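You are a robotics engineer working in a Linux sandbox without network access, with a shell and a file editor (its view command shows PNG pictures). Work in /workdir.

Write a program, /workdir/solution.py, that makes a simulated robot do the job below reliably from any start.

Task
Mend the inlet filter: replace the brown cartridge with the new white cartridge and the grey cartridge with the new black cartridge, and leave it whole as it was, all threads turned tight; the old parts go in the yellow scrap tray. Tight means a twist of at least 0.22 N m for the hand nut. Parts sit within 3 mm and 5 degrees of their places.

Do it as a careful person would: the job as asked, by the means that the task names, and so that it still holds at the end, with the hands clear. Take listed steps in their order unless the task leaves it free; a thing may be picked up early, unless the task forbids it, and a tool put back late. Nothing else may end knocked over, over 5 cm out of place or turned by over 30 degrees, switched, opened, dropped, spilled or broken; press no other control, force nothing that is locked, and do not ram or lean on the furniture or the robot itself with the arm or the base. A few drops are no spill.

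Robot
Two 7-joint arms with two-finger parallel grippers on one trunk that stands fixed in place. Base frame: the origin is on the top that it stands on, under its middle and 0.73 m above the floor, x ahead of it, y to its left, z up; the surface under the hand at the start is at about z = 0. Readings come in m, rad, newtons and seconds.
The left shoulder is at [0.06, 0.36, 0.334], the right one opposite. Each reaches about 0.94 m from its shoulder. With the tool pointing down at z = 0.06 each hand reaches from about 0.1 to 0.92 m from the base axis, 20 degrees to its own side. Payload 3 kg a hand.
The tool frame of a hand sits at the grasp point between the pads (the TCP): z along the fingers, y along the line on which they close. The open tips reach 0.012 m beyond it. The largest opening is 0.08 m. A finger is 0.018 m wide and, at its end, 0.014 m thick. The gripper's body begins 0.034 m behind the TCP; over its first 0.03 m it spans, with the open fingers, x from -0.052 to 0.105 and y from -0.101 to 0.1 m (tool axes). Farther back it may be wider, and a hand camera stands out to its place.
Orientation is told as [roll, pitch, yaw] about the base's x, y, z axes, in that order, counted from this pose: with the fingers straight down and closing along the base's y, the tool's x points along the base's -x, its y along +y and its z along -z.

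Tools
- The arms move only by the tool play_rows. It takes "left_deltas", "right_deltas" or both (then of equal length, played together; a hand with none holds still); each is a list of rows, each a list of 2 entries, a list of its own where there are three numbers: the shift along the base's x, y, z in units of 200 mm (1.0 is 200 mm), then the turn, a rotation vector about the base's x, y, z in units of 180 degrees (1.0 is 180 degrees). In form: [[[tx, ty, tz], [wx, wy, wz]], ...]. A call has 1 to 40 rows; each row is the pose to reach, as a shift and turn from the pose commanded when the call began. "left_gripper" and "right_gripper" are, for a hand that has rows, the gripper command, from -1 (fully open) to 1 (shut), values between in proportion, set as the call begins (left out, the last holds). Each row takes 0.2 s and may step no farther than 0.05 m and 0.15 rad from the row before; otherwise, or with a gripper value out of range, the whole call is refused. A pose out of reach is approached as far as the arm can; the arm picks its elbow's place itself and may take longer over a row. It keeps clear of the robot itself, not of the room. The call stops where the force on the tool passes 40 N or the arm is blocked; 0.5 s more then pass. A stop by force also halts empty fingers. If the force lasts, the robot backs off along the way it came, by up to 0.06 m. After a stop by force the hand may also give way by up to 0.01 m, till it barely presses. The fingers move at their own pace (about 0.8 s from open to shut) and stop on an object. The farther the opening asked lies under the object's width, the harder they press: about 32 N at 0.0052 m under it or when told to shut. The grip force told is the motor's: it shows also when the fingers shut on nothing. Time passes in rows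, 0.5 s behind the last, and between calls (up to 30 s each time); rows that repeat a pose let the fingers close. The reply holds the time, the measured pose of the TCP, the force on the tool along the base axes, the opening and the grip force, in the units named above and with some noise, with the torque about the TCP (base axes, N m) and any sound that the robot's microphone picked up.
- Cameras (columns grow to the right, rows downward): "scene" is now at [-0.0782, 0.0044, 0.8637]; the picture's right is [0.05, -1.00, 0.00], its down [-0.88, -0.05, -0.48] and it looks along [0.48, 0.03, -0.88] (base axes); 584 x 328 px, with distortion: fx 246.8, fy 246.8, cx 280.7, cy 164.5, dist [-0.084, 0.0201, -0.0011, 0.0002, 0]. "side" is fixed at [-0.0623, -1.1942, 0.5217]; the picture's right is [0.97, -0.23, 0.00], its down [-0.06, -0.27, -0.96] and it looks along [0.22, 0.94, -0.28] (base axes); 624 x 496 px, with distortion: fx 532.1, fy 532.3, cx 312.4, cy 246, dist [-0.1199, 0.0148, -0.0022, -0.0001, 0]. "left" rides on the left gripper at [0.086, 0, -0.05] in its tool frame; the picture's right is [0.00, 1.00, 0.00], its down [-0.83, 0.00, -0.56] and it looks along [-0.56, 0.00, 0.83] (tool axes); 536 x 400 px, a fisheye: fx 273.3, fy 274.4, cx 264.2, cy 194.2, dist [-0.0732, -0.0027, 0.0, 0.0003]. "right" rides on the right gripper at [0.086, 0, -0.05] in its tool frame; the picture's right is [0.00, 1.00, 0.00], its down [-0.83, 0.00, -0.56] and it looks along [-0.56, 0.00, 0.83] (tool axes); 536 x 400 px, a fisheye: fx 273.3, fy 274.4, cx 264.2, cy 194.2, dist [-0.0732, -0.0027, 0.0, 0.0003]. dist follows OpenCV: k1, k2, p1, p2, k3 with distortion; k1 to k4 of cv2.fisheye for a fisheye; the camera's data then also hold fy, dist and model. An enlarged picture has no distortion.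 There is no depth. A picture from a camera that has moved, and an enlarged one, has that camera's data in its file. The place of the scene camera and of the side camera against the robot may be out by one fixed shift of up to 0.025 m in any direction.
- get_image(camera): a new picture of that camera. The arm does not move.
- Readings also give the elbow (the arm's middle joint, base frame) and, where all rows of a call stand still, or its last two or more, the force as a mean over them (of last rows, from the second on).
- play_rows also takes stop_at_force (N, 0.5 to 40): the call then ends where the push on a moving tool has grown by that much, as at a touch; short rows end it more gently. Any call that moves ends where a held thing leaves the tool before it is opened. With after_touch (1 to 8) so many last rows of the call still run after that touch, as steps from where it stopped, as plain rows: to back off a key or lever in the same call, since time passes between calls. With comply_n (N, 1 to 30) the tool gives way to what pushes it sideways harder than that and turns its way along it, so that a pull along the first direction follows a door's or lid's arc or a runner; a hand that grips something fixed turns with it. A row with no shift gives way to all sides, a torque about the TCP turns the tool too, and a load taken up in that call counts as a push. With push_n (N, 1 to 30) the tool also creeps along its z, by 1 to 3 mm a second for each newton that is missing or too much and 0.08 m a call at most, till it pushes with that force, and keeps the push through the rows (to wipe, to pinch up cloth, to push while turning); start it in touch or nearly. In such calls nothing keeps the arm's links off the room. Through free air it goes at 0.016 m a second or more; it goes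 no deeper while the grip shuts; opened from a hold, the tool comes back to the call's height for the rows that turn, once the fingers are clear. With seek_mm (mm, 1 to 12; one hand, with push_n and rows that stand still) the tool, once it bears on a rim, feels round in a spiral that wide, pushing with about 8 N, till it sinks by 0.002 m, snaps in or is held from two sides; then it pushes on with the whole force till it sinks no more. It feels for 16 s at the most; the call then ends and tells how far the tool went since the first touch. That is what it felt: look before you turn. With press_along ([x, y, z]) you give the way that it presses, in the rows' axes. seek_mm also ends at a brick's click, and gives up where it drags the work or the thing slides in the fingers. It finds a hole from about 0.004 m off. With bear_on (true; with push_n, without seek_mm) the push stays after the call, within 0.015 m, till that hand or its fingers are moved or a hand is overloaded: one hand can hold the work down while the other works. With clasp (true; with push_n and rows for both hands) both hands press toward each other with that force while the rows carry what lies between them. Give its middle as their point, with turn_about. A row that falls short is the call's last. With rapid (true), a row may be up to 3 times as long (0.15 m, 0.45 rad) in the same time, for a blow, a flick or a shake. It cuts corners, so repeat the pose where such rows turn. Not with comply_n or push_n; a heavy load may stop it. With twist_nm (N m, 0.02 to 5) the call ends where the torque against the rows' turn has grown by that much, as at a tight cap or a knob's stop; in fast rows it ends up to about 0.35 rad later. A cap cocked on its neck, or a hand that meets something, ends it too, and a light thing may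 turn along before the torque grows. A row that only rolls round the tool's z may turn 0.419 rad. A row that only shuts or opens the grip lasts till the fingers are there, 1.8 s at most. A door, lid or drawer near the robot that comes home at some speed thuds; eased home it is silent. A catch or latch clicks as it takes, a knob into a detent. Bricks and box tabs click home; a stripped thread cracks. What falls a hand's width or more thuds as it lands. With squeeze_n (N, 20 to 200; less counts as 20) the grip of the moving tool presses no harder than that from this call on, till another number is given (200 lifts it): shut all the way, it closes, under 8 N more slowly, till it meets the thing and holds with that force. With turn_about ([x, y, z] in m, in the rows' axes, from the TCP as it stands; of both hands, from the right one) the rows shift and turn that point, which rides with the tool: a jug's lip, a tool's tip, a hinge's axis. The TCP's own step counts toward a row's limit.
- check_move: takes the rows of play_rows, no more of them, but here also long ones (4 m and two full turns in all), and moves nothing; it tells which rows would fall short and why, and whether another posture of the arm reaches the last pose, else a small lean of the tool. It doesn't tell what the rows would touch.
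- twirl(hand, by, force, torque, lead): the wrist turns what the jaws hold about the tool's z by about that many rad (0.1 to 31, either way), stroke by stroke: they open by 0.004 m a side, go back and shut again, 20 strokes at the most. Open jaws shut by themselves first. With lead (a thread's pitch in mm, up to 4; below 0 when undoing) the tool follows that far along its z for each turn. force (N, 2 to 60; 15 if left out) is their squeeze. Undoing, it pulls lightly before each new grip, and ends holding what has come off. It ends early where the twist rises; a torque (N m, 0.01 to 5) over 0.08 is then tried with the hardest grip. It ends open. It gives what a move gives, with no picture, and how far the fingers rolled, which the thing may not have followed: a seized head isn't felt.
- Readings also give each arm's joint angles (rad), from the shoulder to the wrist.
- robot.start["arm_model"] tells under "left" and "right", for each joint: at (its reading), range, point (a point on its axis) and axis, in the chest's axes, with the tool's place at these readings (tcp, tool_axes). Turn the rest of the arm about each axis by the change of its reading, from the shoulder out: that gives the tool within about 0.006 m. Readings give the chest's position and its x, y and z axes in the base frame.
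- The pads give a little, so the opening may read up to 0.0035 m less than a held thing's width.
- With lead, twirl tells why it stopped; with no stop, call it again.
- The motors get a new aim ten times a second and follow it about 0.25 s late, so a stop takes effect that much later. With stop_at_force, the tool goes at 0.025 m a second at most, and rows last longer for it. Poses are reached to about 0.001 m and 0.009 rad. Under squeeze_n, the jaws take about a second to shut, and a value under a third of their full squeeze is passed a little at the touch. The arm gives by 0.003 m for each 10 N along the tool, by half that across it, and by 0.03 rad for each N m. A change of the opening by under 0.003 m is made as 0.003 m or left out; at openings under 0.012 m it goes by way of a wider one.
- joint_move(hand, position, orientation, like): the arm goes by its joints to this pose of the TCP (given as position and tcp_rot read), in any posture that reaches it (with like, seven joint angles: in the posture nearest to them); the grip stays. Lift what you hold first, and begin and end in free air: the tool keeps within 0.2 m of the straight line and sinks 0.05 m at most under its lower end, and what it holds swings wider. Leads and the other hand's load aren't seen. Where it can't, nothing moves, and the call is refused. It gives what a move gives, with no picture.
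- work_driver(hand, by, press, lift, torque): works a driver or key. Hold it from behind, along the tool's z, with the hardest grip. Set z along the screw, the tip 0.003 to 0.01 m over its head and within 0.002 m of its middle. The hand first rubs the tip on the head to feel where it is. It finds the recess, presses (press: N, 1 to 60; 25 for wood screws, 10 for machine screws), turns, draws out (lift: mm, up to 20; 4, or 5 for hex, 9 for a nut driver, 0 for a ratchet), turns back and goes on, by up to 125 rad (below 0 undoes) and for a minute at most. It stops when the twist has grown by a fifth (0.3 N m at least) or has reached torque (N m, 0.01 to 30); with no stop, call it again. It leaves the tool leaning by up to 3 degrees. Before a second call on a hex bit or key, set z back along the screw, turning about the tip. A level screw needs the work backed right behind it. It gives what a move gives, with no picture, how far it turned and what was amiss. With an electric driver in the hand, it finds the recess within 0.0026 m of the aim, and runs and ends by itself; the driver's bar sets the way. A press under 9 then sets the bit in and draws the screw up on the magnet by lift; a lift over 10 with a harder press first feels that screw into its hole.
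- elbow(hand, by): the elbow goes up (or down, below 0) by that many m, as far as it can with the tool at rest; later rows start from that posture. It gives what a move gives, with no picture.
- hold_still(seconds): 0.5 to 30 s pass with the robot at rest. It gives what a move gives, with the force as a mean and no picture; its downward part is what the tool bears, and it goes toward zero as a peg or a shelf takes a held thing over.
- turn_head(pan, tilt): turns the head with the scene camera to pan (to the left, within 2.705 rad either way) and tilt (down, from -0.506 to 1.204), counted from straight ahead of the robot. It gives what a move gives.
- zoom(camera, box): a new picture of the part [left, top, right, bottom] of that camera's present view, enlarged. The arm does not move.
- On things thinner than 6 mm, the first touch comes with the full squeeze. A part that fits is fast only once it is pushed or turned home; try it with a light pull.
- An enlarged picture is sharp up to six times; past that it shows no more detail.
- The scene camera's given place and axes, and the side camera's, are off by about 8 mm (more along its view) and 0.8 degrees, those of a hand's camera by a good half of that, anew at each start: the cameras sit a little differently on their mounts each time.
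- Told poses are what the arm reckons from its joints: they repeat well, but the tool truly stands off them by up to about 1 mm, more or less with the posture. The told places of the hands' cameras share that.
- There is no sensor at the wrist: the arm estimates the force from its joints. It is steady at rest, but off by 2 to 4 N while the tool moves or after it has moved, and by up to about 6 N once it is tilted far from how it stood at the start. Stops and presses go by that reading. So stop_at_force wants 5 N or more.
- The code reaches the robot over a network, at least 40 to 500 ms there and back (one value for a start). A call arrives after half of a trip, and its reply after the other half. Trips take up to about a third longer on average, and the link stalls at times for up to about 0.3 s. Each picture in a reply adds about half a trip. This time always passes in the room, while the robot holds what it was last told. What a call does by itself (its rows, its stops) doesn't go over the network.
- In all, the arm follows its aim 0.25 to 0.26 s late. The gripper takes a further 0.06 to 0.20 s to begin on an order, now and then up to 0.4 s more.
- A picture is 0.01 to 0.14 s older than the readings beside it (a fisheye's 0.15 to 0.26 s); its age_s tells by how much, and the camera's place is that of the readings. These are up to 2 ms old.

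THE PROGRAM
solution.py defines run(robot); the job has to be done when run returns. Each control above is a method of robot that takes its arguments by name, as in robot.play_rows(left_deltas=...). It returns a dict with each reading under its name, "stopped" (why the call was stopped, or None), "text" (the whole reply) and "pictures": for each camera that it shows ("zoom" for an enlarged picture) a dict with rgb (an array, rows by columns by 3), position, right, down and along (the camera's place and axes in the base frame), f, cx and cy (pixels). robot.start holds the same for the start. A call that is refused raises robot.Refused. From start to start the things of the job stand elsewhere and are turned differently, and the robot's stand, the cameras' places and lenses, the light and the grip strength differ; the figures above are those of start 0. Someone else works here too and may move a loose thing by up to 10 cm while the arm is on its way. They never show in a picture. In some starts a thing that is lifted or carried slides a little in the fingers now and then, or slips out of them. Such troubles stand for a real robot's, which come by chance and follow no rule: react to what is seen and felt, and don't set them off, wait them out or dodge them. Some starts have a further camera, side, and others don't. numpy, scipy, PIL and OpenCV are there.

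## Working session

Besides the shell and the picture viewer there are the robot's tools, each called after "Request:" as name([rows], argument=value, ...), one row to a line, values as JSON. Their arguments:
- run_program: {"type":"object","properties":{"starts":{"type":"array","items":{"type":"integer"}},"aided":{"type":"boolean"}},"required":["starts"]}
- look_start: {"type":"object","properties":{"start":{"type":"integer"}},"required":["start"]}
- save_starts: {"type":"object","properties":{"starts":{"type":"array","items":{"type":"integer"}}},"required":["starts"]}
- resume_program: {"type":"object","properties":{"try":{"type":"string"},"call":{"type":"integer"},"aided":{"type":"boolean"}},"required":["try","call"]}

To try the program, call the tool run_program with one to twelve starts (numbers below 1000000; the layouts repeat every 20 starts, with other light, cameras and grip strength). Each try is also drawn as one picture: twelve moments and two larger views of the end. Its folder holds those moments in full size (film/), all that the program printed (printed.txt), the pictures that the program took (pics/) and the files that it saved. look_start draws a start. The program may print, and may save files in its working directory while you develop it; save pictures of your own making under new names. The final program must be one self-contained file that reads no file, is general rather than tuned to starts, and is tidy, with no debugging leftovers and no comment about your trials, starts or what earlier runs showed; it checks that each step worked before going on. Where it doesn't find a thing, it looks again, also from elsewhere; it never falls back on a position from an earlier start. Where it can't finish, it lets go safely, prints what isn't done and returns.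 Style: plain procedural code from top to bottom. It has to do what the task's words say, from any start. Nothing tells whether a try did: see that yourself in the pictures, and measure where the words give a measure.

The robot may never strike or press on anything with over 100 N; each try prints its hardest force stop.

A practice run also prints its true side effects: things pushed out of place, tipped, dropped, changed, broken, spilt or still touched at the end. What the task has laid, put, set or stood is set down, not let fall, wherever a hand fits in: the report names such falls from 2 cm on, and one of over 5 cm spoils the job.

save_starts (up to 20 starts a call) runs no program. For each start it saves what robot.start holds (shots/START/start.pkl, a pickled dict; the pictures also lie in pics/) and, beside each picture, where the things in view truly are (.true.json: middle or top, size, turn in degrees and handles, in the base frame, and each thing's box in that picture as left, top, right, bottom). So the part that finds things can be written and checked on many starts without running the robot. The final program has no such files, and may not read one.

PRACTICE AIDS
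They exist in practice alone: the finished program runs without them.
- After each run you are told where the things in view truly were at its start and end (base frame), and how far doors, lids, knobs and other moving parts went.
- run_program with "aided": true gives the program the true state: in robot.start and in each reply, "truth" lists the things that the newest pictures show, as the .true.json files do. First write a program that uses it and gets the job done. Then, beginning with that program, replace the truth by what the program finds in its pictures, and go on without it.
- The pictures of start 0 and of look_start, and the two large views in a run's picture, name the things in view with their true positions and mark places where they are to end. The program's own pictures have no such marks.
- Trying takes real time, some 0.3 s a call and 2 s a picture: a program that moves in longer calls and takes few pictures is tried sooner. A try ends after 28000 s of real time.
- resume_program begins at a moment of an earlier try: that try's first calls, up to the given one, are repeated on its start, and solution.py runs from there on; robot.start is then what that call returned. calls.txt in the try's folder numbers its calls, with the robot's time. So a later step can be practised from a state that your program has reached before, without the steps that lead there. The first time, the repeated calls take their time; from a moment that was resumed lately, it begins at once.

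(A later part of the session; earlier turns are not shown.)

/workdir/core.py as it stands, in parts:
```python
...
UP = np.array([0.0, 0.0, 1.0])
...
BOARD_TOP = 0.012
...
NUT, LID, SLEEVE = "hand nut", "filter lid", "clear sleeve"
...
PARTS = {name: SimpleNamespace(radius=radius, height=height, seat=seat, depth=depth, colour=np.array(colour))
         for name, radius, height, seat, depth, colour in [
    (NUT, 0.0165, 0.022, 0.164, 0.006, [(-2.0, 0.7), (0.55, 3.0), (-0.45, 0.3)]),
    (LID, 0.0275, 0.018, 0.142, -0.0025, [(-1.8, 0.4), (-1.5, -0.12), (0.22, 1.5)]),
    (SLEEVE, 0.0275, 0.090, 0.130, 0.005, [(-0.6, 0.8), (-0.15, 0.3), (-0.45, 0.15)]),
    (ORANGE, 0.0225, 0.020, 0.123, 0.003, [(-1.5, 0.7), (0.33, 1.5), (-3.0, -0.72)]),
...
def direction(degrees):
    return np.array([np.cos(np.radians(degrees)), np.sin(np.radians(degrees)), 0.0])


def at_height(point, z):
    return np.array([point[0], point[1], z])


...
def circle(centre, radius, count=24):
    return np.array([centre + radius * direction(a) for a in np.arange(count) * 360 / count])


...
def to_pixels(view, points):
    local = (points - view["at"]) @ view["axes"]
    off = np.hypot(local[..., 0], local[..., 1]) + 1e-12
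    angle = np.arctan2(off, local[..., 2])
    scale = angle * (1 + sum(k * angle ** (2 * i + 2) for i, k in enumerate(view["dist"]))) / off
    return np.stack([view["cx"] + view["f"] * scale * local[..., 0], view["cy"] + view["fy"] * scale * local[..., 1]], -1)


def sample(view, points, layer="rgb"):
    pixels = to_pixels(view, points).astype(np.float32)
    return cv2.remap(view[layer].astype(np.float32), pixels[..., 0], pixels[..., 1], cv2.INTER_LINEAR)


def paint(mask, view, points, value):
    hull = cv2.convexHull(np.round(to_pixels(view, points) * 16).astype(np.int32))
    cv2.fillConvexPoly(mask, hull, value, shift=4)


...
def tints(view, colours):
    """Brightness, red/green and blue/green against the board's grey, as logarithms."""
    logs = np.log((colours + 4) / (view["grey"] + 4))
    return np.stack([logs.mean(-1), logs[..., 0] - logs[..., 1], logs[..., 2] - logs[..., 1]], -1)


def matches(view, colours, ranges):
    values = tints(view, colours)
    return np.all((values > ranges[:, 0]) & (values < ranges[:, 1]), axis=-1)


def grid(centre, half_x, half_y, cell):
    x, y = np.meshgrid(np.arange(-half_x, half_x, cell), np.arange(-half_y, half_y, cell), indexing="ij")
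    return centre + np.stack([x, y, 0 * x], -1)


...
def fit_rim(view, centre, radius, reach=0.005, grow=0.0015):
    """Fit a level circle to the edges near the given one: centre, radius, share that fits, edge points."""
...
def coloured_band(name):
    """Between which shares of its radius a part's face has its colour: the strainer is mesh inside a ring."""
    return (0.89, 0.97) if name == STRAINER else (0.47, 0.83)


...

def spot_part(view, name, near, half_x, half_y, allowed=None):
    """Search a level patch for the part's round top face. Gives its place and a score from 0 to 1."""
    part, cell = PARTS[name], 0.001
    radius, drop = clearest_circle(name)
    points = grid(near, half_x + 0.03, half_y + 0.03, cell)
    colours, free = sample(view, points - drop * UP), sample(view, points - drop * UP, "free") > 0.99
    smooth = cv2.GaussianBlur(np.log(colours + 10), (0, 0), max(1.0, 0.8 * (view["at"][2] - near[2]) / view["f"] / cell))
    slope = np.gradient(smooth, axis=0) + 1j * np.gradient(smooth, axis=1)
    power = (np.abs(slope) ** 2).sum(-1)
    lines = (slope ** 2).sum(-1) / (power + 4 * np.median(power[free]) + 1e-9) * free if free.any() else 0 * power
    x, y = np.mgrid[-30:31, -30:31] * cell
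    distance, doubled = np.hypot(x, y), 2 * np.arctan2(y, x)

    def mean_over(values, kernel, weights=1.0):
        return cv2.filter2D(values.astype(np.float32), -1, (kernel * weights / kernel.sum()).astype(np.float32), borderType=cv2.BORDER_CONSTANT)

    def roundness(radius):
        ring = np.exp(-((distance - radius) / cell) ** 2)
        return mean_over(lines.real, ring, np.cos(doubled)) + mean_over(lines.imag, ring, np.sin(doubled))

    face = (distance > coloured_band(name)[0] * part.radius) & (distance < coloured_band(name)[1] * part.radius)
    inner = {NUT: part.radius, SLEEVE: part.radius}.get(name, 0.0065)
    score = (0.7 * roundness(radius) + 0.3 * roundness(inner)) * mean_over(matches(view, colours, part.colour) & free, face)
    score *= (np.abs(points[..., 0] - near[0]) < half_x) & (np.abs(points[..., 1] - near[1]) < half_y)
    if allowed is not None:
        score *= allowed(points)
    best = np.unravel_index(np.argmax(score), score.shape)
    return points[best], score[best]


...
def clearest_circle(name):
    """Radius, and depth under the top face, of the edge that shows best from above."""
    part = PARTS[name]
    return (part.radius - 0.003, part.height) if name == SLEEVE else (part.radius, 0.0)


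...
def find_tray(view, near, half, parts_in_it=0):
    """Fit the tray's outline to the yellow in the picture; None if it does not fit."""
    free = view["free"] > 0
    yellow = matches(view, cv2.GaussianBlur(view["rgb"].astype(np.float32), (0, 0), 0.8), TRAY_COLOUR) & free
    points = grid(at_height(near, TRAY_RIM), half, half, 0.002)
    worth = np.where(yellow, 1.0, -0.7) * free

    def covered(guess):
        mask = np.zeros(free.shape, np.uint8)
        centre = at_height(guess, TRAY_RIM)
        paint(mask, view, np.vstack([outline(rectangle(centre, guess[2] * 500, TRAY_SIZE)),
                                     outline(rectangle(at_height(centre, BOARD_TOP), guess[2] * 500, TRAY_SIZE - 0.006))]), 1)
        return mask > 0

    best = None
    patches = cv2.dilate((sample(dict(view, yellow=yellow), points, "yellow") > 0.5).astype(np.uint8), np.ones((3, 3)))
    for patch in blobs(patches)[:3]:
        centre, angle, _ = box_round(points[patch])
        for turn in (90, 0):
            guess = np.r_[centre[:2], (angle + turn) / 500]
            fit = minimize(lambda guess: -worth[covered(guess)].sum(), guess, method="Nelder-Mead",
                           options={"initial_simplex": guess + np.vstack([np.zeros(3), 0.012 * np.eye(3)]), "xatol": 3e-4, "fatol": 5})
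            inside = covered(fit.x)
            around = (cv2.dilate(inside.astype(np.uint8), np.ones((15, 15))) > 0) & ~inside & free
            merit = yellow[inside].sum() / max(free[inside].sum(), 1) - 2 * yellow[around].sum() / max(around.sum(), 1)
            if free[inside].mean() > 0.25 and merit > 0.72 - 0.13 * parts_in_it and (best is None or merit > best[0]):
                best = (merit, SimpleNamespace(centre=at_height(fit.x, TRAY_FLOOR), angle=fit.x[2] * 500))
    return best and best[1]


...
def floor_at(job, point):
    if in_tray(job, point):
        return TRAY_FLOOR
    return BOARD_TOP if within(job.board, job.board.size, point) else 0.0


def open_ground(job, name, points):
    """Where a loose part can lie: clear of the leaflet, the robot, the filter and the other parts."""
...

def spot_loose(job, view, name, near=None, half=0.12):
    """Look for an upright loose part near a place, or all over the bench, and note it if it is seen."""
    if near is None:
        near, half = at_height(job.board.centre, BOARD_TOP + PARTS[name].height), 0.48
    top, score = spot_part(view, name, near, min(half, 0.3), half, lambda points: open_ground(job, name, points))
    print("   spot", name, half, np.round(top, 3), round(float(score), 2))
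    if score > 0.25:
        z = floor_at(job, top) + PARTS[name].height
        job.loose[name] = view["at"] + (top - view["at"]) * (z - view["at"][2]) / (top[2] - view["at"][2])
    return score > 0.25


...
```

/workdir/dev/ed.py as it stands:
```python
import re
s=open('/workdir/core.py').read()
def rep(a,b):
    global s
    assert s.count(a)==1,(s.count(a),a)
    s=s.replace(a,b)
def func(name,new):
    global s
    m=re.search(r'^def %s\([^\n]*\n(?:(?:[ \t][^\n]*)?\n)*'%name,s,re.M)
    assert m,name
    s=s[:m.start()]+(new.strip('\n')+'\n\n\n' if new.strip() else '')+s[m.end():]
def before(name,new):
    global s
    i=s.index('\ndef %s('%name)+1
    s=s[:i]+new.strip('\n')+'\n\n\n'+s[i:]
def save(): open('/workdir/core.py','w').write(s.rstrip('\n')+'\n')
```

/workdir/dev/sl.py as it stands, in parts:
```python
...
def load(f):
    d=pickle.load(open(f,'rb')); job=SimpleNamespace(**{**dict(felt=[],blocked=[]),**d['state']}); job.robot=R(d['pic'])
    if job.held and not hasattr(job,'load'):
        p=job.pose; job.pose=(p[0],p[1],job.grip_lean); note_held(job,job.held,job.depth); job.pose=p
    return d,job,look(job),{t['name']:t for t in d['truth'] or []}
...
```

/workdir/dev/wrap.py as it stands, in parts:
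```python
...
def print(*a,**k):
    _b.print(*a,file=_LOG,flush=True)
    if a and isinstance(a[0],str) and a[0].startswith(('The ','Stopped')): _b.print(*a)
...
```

View /workdir/v/a.png

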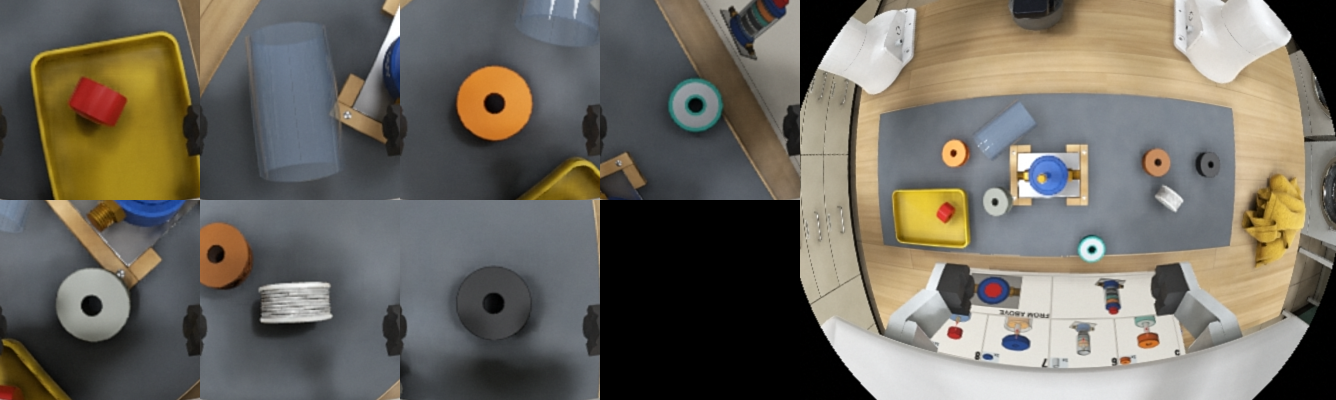

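```bash
cd /workdir && python3 - <<'E'
exec(open('dev/ed.py').read())
before('outline','''
def rims(name, centre, axis=UP):
    """Points round both ends of a part."""
    part = PARTS[name]
    upright = np.vstack([circle(end * part.height / 2 * UP, part.radius, 12) for end in (1, -1)])
    return centre + Rotation.align_vectors([axis], [UP])[0].apply(upright)
''')
func('spot_part','''
def edge_directions(colours, free, blur):
    """How the edges of a picture run: the doubled angle of their normals as complex numbers, of size up to 1."""
    smooth = cv2.GaussianBlur(np.log(colours + 10), (0, 0), blur)
    slope = np.gradient(smooth, axis=0) + 1j * np.gradient(smooth, axis=1)
    power = (np.abs(slope) ** 2).sum(-1)
    usual = np.median(power[free]) if free.any() else 0.0
    return (slope ** 2).sum(-1) / (power + 4 * usual + 1e-9) * free


def mean_over(values, kernel, weights=1.0):
    return cv2.filter2D(values.astype(np.float32), -1, (kernel * weights / kernel.sum()).astype(np.float32), borderType=cv2.BORDER_CONSTANT)


def spot_upright(view, name, near, half_x, half_y, allowed=None):
    """Search a level patch for the part's round top face. Gives its place and a score from 0 to 1."""
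    part, cell = PARTS[name], 0.001
    points = grid(near, half_x + 0.03, half_y + 0.03, cell)
    blur = max(1.0, 0.8 * (view["at"][2] - near[2]) / view["f"] / cell)
    x, y = np.mgrid[-30:31, -30:31] * cell
    distance, doubled = np.hypot(x, y), 2 * np.arctan2(y, x)

    def roundness(radius, drop=0.0):
        lines = edge_directions(sample(view, points - drop * UP), sample(view, points - drop * UP, "free") > 0.99, blur)
        ring = np.exp(-((distance - radius) / cell) ** 2)
        return np.maximum(0, mean_over(lines.real, ring, np.cos(doubled)) + mean_over(lines.imag, ring, np.sin(doubled)))

    if name == SLEEVE:
        foot = np.maximum(roundness(*clearest_circle(name)), roundness(part.radius, part.height))
        score = np.sqrt(roundness(part.radius) * foot)
    else:
        score = roundness(part.radius) if name == NUT else 0.7 * roundness(part.radius) + 0.3 * roundness(0.0065)
    face = (distance > coloured_band(name)[0] * part.radius) & (distance < coloured_band(name)[1] * part.radius)
    plane = points - clearest_circle(name)[1] * UP
    score *= mean_over(matches(view, sample(view, plane), part.colour) & (sample(view, plane, "free") > 0.99), face)
    score *= (np.abs(points[..., 0] - near[0]) < half_x) & (np.abs(points[..., 1] - near[1]) < half_y)
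    if allowed is not None:
        score *= allowed(points)
    best = np.unravel_index(np.argmax(score), score.shape)
    return points[best], score[best]


def outline_match(view, name, centres, angle):
    """How well the picture's edges follow the outline of a part that lies at these places, along an angle."""
    part, axis = PARTS[name], direction(angle)
    across = np.cross(axis, view["at"] - centres)[:, None]
    across /= np.linalg.norm(across, axis=-1, keepdims=True)
    facing, turns = np.cross(across, axis), np.linspace(0.25, np.pi - 0.25, 7)[:, None]
    arc = part.radius * (np.cos(turns) * across + np.sin(turns) * facing)
    along = np.linspace(-0.4, 0.4, 7)[:, None] * part.height * axis
    edges = [edge for end in (1, -1) for edge in (arc + end * part.height / 2 * axis, along + end * part.radius * across)]
    pixels = to_pixels(view, centres[:, None, None] + np.stack(edges, 1))
    step = np.gradient(pixels[..., 1] + 1j * pixels[..., 0], axis=-1)
    where = np.clip(np.round(pixels).astype(int), 0, np.array(view["free"].shape[::-1]) - 1)
    match = -(view["edges"][where[..., 1], where[..., 0]] * np.conj(step / np.abs(step)) ** 2).real.mean(-1)
    return np.sqrt(np.maximum(match, 0)).mean(-1) ** 2


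def spot_lying(view, name, near, half_x, half_y, allowed):
    """Search a level patch for the part on its side. Gives its middle, the angle of its axis and a score."""
    part, distance = PARTS[name], view["at"][2] - near[2]
    view = dict(view, edges=edge_directions(view["rgb"].astype(np.float32), view["free"] > 0, 1.2))
    cell = 1.5 * distance / view["f"]
    points = grid(near, half_x, half_y, cell)
    coloured = matches(view, sample(view, points), part.colour + [(-0.5, 0), (-0.03, 0.03), (-0.03, 0.03)])
    share = cv2.blur((coloured & (sample(view, points, "free") > 0.99)).astype(np.float32), (int(0.012 / cell) | 1,) * 2)
    likely = (share > 0.5) & allowed(points)
    if not likely.any():
        return near, 0.0, 0.0
    centres, angles = points[likely], np.arange(0, 180, 10)
    scores = np.array([outline_match(view, name, centres, angle) for angle in angles]) * share[likely]
    turn, place = np.unravel_index(np.argmax(scores), scores.shape)
    centres, angles = grid(centres[place], 1.5 * cell, 1.5 * cell, cell / 3).reshape(-1, 3), angles[turn] + np.arange(-8, 9, 2)
    scores = np.array([outline_match(view, name, centres, angle) for angle in angles]) * share[likely][place]
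    turn, place = np.unravel_index(np.argmax(scores), scores.shape)
    return centres[place], angles[turn], scores[turn, place]
''')
s=s.replace('spot_part(','spot_upright(')
before('spot_loose','''
def without_known_things(job, view, name):
    """The picture with the filter and the other parts masked out."""
    free = view["free"].copy()
    top = max([0.046] + [PARTS[other].seat for other in job.stack])
    paint(free, view, np.vstack([circle(at_height(job.rod, z), 0.031) for z in (BOARD_TOP, top)]), 0)
    for other, place in job.loose.items():
        if other != name:
            paint(free, view, rims(other, place - PARTS[other].height / 2 * UP), 0)
    return dict(view, free=cv2.erode(free, np.ones((3, 3), np.uint8)))
''')
rep("free[inside].mean() > 0.25 and","free[inside].sum() > 0.25 * inside.sum() and")
save()
E
cat > dev/t7.py <<'E'
import sys,time; sys.path.insert(0,'dev')
from sl import *
np.set_printoptions(precision=1,suppress=True)
if sys.argv[1]=='sleeve':
    S=pickle.load(open('dev/sleeve.pkl','rb')); out={'top':[],'obl':[]}; last=None
    for f,by,dist in S:
        kind='top' if dist<0.02 else 'obl' if by in('survey','look_at_rod') else None
        if kind is None: continue
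        d,job,v,T=load(f); c=np.array(T[SLEEVE]['centre'])+0.045*UP; px=to_pixels(v,c)
        if np.hypot(*(px-[v['cx'],v['cy']]))>200 or px[1]>300 or px[1]<30 or (f[:16],kind)==last and kind=='obl' and np.random.rand()<.7: continue
        last=(f[:16],kind); v=without_known_things(job,v,SLEEVE)
        top,sc=spot_upright(v,SLEEVE,c,0.12,0.12,lambda p:open_ground(job,SLEEVE,p)); e=np.linalg.norm(top-c)*1000
        _,fs=spot_upright(v,SLEEVE,at_height(job.board.centre,0.102),0.3,0.48,lambda p:open_ground(job,SLEEVE,p)&(np.linalg.norm(p-c,axis=-1)>0.02))
        o='%.2f/%.0f/%.2f'%(sc,e,fs)
        if kind=='top':
            ce,r,sh,_=fit_rim(v,top-0.09*UP,0.0245,0.002); o+='(%.1f %.2f %.1f)'%(r*1000,sh,np.linalg.norm((ce-c)[:2])*1000)
        out[kind].append(o)
    for k in out: print(k,' '.join(out[k]))
else:
    for f in sys.argv[2:]:
        d,job,v,T=load(f)
        for n in PARTS:
            if n not in T or T[n]['centre'][2]>0.06 or n in job.stack: continue
            c=np.array(T[n]['centre']); top=np.linalg.norm((v['at']-c)[:2])<0.02
            if v['at'][2]<0.35 and not top: continue
            w=without_known_things(job,v,n); al=lambda p:open_ground(job,n,p); t=time.time()
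            near,hx,hy=(c,0.03,0.03) if top else (job.board.centre,0.3,0.48)
            ce,a,sc=spot_lying(w,n,at_height(near,floor_at(job,near)+PARTS[n].radius),hx,hy,al); t=time.time()-t
            u,us=spot_upright(w,n,at_height(near,floor_at(job,near)+PARTS[n].height),hx,hy,al)
            print(f[-8:-4],n[:8],'tilt',T[n]['tilt'],'| lying %.2f'%sc,(ce-c)[:2]*1000,a,'t%.1f'%t,'| up %.2f'%us,(u-c)[:2]*1000)
E
python3 dev/t7.py sleeve > /tmp/a.txt & python3 dev/t7.py l runs/022_start1/s{037,060,075,091,106,134,170,173}.pkl; wait; cat /tmp/a.txt
```

```text
s037 hand nut tilt 90 | lying 0.75 [2.3 0.7] 54 t0.1 | up 0.37 [2. 0.]
s060 clear sl tilt 90 | lying 0.70 [ 0.7 -0.9] 126 t0.6 | up 0.17 [-5. 22.]
s075 orange c tilt 0 | lying 0.35 [-7.8 -1.3] 18 t0.3 | up 0.97 [1. 0.]
s091 strainer tilt 0 | lying 0.18 [0.9 2.9] 82 t0.0 | up 0.97 [0. 1.]
s106 grey car tilt 167 | lying 0.30 [16.2 -8.5] 98 t0.1 | up 0.39 [ 1. -3.]
s134 white ca tilt 90 | lying 0.75 [1.3 0.4] 144 t0.1 | up 0.10 [ 3. -1.]
s170 black ca tilt 0 | lying 0.43 [ 3.3 -4.1] 134 t0.2 | up 0.82 [ 0. -1.]
s173 hand nut tilt 90 | lying 0.61 [ 2.5 -1.9] 52 t0.1 | up 0.42 [2. 0.]
s173 filter l tilt 180 | lying 0.00 [-335. -247.] 0.0 t0.0 | up 0.00 [-179. -347.]
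s173 clear sl tilt 90 | lying 0.46 [-1.9 -1.5] 128 t5.1 | up 0.27 [233. -18.]
s173 orange c tilt 0 | lying 0.65 [196.3 609.5] 86 t0.1 | up 0.23 [ 79. 593.]
s173 strainer tilt 0 | lying 0.48 [1.6 5.3] 24 t0.1 | up 0.69 [0. 2.]
s173 grey car tilt 167 | lying 0.51 [-26.  123.3] 90 t2.0 | up 0.23 [  41. -381.]
s173 brown ca tilt 0 | lying 0.40 [-1.8  1.7] 102 t0.1 | up 0.96 [0. 1.]
s173 black ca tilt 0 | lying 0.46 [-1.8 -9.9] 78 t0.4 | up 0.83 [-1.  2.]
s173 white ca tilt 90 | lying 0.66 [1.9 1.6] 142 t2.0 | up 0.20 [-289. -485.]
top 0.18/112/0.19(26.0 0.43 111.6) 0.18/153/0.25(25.0 0.41 152.9) 0.84/0/0.23(24.5 1.00 0.7) 0.83/0/0.22(24.4 1.00 0.4) 0.69/1/0.29(24.5 0.99 0.9) 0.70/1/0.29(24.5 1.00 0.8) 0.60/1/0.25(24.5 0.97 1.1) 0.69/1/0.26(24.5 1.00 0.8) 0.62/1/0.25(24.5 1.00 0.8) 0.70/1/0.29(24.5 1.00 0.9) 0.61/0/0.25(24.5 1.00 0.9) 0.70/1/0.28(24.5 1.00 1.0) 0.62/1/0.25(24.4 1.00 0.9) 0.70/1/0.29(24.5 1.00 0.7) 0.60/1/0.26(24.5 1.00 0.8) 0.69/1/0.28(24.5 1.00 0.9) 0.61/1/0.26(24.5 1.00 1.0) 0.70/1/0.27(24.5 1.00 0.9) 0.61/1/0.26(24.5 1.00 0.9) 0.69/1/0.28(24.5 1.00 0.9) 0.62/1/0.24(24.5 1.00 0.8) 0.70/1/0.27(24.5 1.00 0.9) 0.69/1/0.29(24.5 0.99 0.8) 0.60/1/0.26(24.5 1.00 1.0) 0.70/1/0.27(24.5 1.00 1.0) 0.61/1/0.25(24.5 1.00 1.0) 0.68/1/0.28(24.5 1.00 1.1) 0.63/1/0.25(24.5 0.99 0.8) 0.70/1/0.28(24.5 1.00 1.0) 0.60/1/0.25(24.5 1.00 1.0) 0.69/1/0.28(24.5 1.00 0.7) 0.61/1/0.25(24.5 1.00 0.9) 0.69/1/0.28(24.5 1.00 1.1) 0.63/1/0.23(24.5 1.00 0.9) 0.70/1/0.27(24.5 1.00 0.7) 0.61/1/0.25(24.5 0.99 0.8) 0.70/1/0.28(24.5 1.00 1.0) 0.61/1/0.26(24.5 1.00 0.8) 0.69/1/0.29(24.5 1.00 0.7) 0.60/0/0.26(24.5 1.00 0.8) 0.69/1/0.27(24.6 1.00 0.7) 0.61/0/0.25(24.5 1.00 0.8) 0.69/1/0.26(24.5 1.00 0.9) 0.61/0/0.25(24.5 1.00 0.9) 0.70/1/0.27(24.5 1.00 1.0) 0.61/1/0.26(24.5 1.00 1.0) 0.46/2/0.27(24.4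 1.00 1.5) 0.64/2/0.28(24.5 1.00 1.3) 0.80/1/0.25(24.4 1.00 0.6) 0.88/1/0.25(24.5 0.98 0.6) 0.53/1/0.27(24.6 0.91 1.0) 0.74/2/0.35(24.4 1.00 2.0) 0.72/2/0.33(24.5 0.96 1.9) 0.84/0/0.23(24.5 1.00 0.5) 0.90/2/0.21(24.6 1.00 1.7) 0.93/1/0.23(24.6 1.00 1.4) 0.49/1/0.23(24.4 1.00 1.0) 0.72/1/0.23(24.4 1.00 1.1) 0.83/1/0.25(24.4 0.93 0.9) 0.85/1/0.21(24.5 0.88 0.7) 0.61/0/0.26(24.6 0.85 0.4) 0.54/1/0.25(24.6 0.85 0.5) 0.52/1/0.23(26.5 0.57 1.4) 0.51/1/0.22(26.3 0.68 1.3) 0.53/1/0.22(26.4 0.64 1.4)
obl 0.36/3/0.26 0.39/1/0.24 0.36/2/0.22 0.38/2/0.22 0.35/1/0.23 0.37/1/0.22 0.38/1/0.22 0.37/1/0.22 0.36/1/0.23 0.36/1/0.23 0.40/1/0.23 0.37/1/0.23 0.38/1/0.24 0.42/3/0.28 0.41/3/0.26 0.38/2/0.24 0.48/0/0.24 0.47/0/0.22 0.46/0/0.22 0.41/3/0.24 0.35/1/0.28 0.49/1/0.26 0.50/3/0.27 0.51/2/0.25 0.56/2/0.25 0.49/1/0.25 0.50/2/0.26 0.51/3/0.25
```

```bash
cd /workdir && cat > dev/col.py <<'E'
import sys; sys.path.insert(0,'dev')
from sl import *
np.set_printoptions(precision=2,suppress=True,linewidth=160)
D={}
for f in sorted(glob.glob('runs/0[12]*/s*.pkl')):
    if f[5:8]<'014': continue
    d=pickle.load(open(f,'rb'))
    if d['state'].get('board') is None or d['state'].get('rod') is None or d['by'][1] in('calibrate',): continue
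    d,job,v,T=load(f)
    for n,p in PARTS.items():
        if n not in T or n==SLEEVE or n==job.held or T[n]['tilt'] not in range(0,15) and T[n]['tilt']<165: continue
        if n in job.stack and n!=job.stack[-1]: continue
        top=np.array(T[n]['centre'])+p.height/2*UP
        ob=np.linalg.norm((v['at']-top)[:2])/(v['at'][2]-top[2])
        if v['at'][2]<0.35 and ob>0.3 or ob>1: continue
        rings=np.array([circle(top,p.radius*s) for s in np.linspace(*coloured_band(n),3)])
        if (sample(v,rings,'free')>0.99).mean()<0.9: continue
        t=np.median(tints(v,sample(v,rings)).reshape(-1,3),0)
        D.setdefault((n,'far' if v['at'][2]>0.35 else 'rod' if n in job.stack else 'near'),[]).append(t)
for k in sorted(D):
    a=np.array(D[k]); print('%-17s %-4s %3d'%(*k,len(a)),*['%5.2f..%5.2f'%(a[:,i].min(),a[:,i].max()) for i in range(3)],sep='  ',end='  '); print(PARTS[k[0]].colour.ravel() if k[1]=='far' else '')
E
python3 dev/col.py
```

```text
black cartridge   far   37  -0.66..-0.23   0.02.. 0.05  -0.05.. 0.01  [-2.   -0.15 -0.12  0.17 -0.2   0.12]
black cartridge   near  34  -1.06..-0.21   0.02.. 0.09  -0.07.. 0.03  
black cartridge   rod   11  -1.18..-0.77   0.04.. 0.07  -0.06..-0.01  
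brown cartridge   far   31  -0.41.. 0.10   0.35.. 0.49  -0.68..-0.32  [-1.5   0.35  0.3   0.9  -0.8  -0.3 ]
brown cartridge   near  10  -0.52.. 0.25   0.41.. 0.59  -0.78..-0.43  
brown cartridge   rod   12  -0.67..-0.29   0.49.. 0.55  -0.67..-0.52  
filter lid        far   33   0.03.. 0.30  -0.44..-0.21   0.30.. 0.51  [-1.8   0.4  -1.5  -0.12  0.22  1.5 ]
filter lid        near  24  -0.55.. 0.12  -0.49..-0.37   0.44.. 0.58  
filter lid        rod   23  -0.69..-0.29  -0.51..-0.41   0.56.. 0.61  
grey cartridge    far   36   0.15.. 0.46   0.01.. 0.04  -0.11..-0.05  [-0.2   0.36 -0.12  0.12 -0.25  0.06]
grey cartridge    near  23   0.20.. 0.55  -0.09.. 0.02  -0.09.. 0.09  
grey cartridge    rod   12  -0.02.. 0.19   0.00.. 0.05  -0.12..-0.06  
hand nut          far   56  -0.33.. 0.01   0.86.. 1.35  -0.14..-0.07  [-2.    0.7   0.55  3.   -0.45  0.3 ]
hand nut          near  13  -0.81..-0.29   1.20.. 1.43  -0.23..-0.14  
hand nut          rod    8  -0.35..-0.15   1.16.. 1.43  -0.18..-0.10  
orange cartridge  far   36   0.01.. 0.34   0.24.. 0.48  -1.01..-0.51  [-1.5   0.7   0.33  1.5  -3.   -0.72]
orange cartridge  near  23  -0.26.. 0.11   0.47.. 0.64  -1.38..-0.86  
orange cartridge  rod   42  -0.61..-0.05   0.57.. 0.74  -1.19..-0.97  
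strainer disc     far   20   0.16.. 0.41  -0.43..-0.20  -0.06.. 0.01  [-1.6   0.6  -3.   -0.25 -0.4   0.15]
strainer disc     near  23  -0.59.. 0.20  -0.97..-0.50  -0.17..-0.07  
strainer disc     rod   31  -0.43.. 0.00  -0.88..-0.63  -0.13..-0.05  
white cartridge   far   35   0.55.. 0.81  -0.08.. 0.05  -0.09.. 0.02  [ 0.33  2.   -0.14  0.13 -0.2   0.1 ]
white cartridge   near  32   0.44.. 0.91   0.01.. 0.07  -0.12..-0.03  
white cartridge   rod   10   0.48.. 0.64   0.01.. 0.08  -0.07..-0.03  
```

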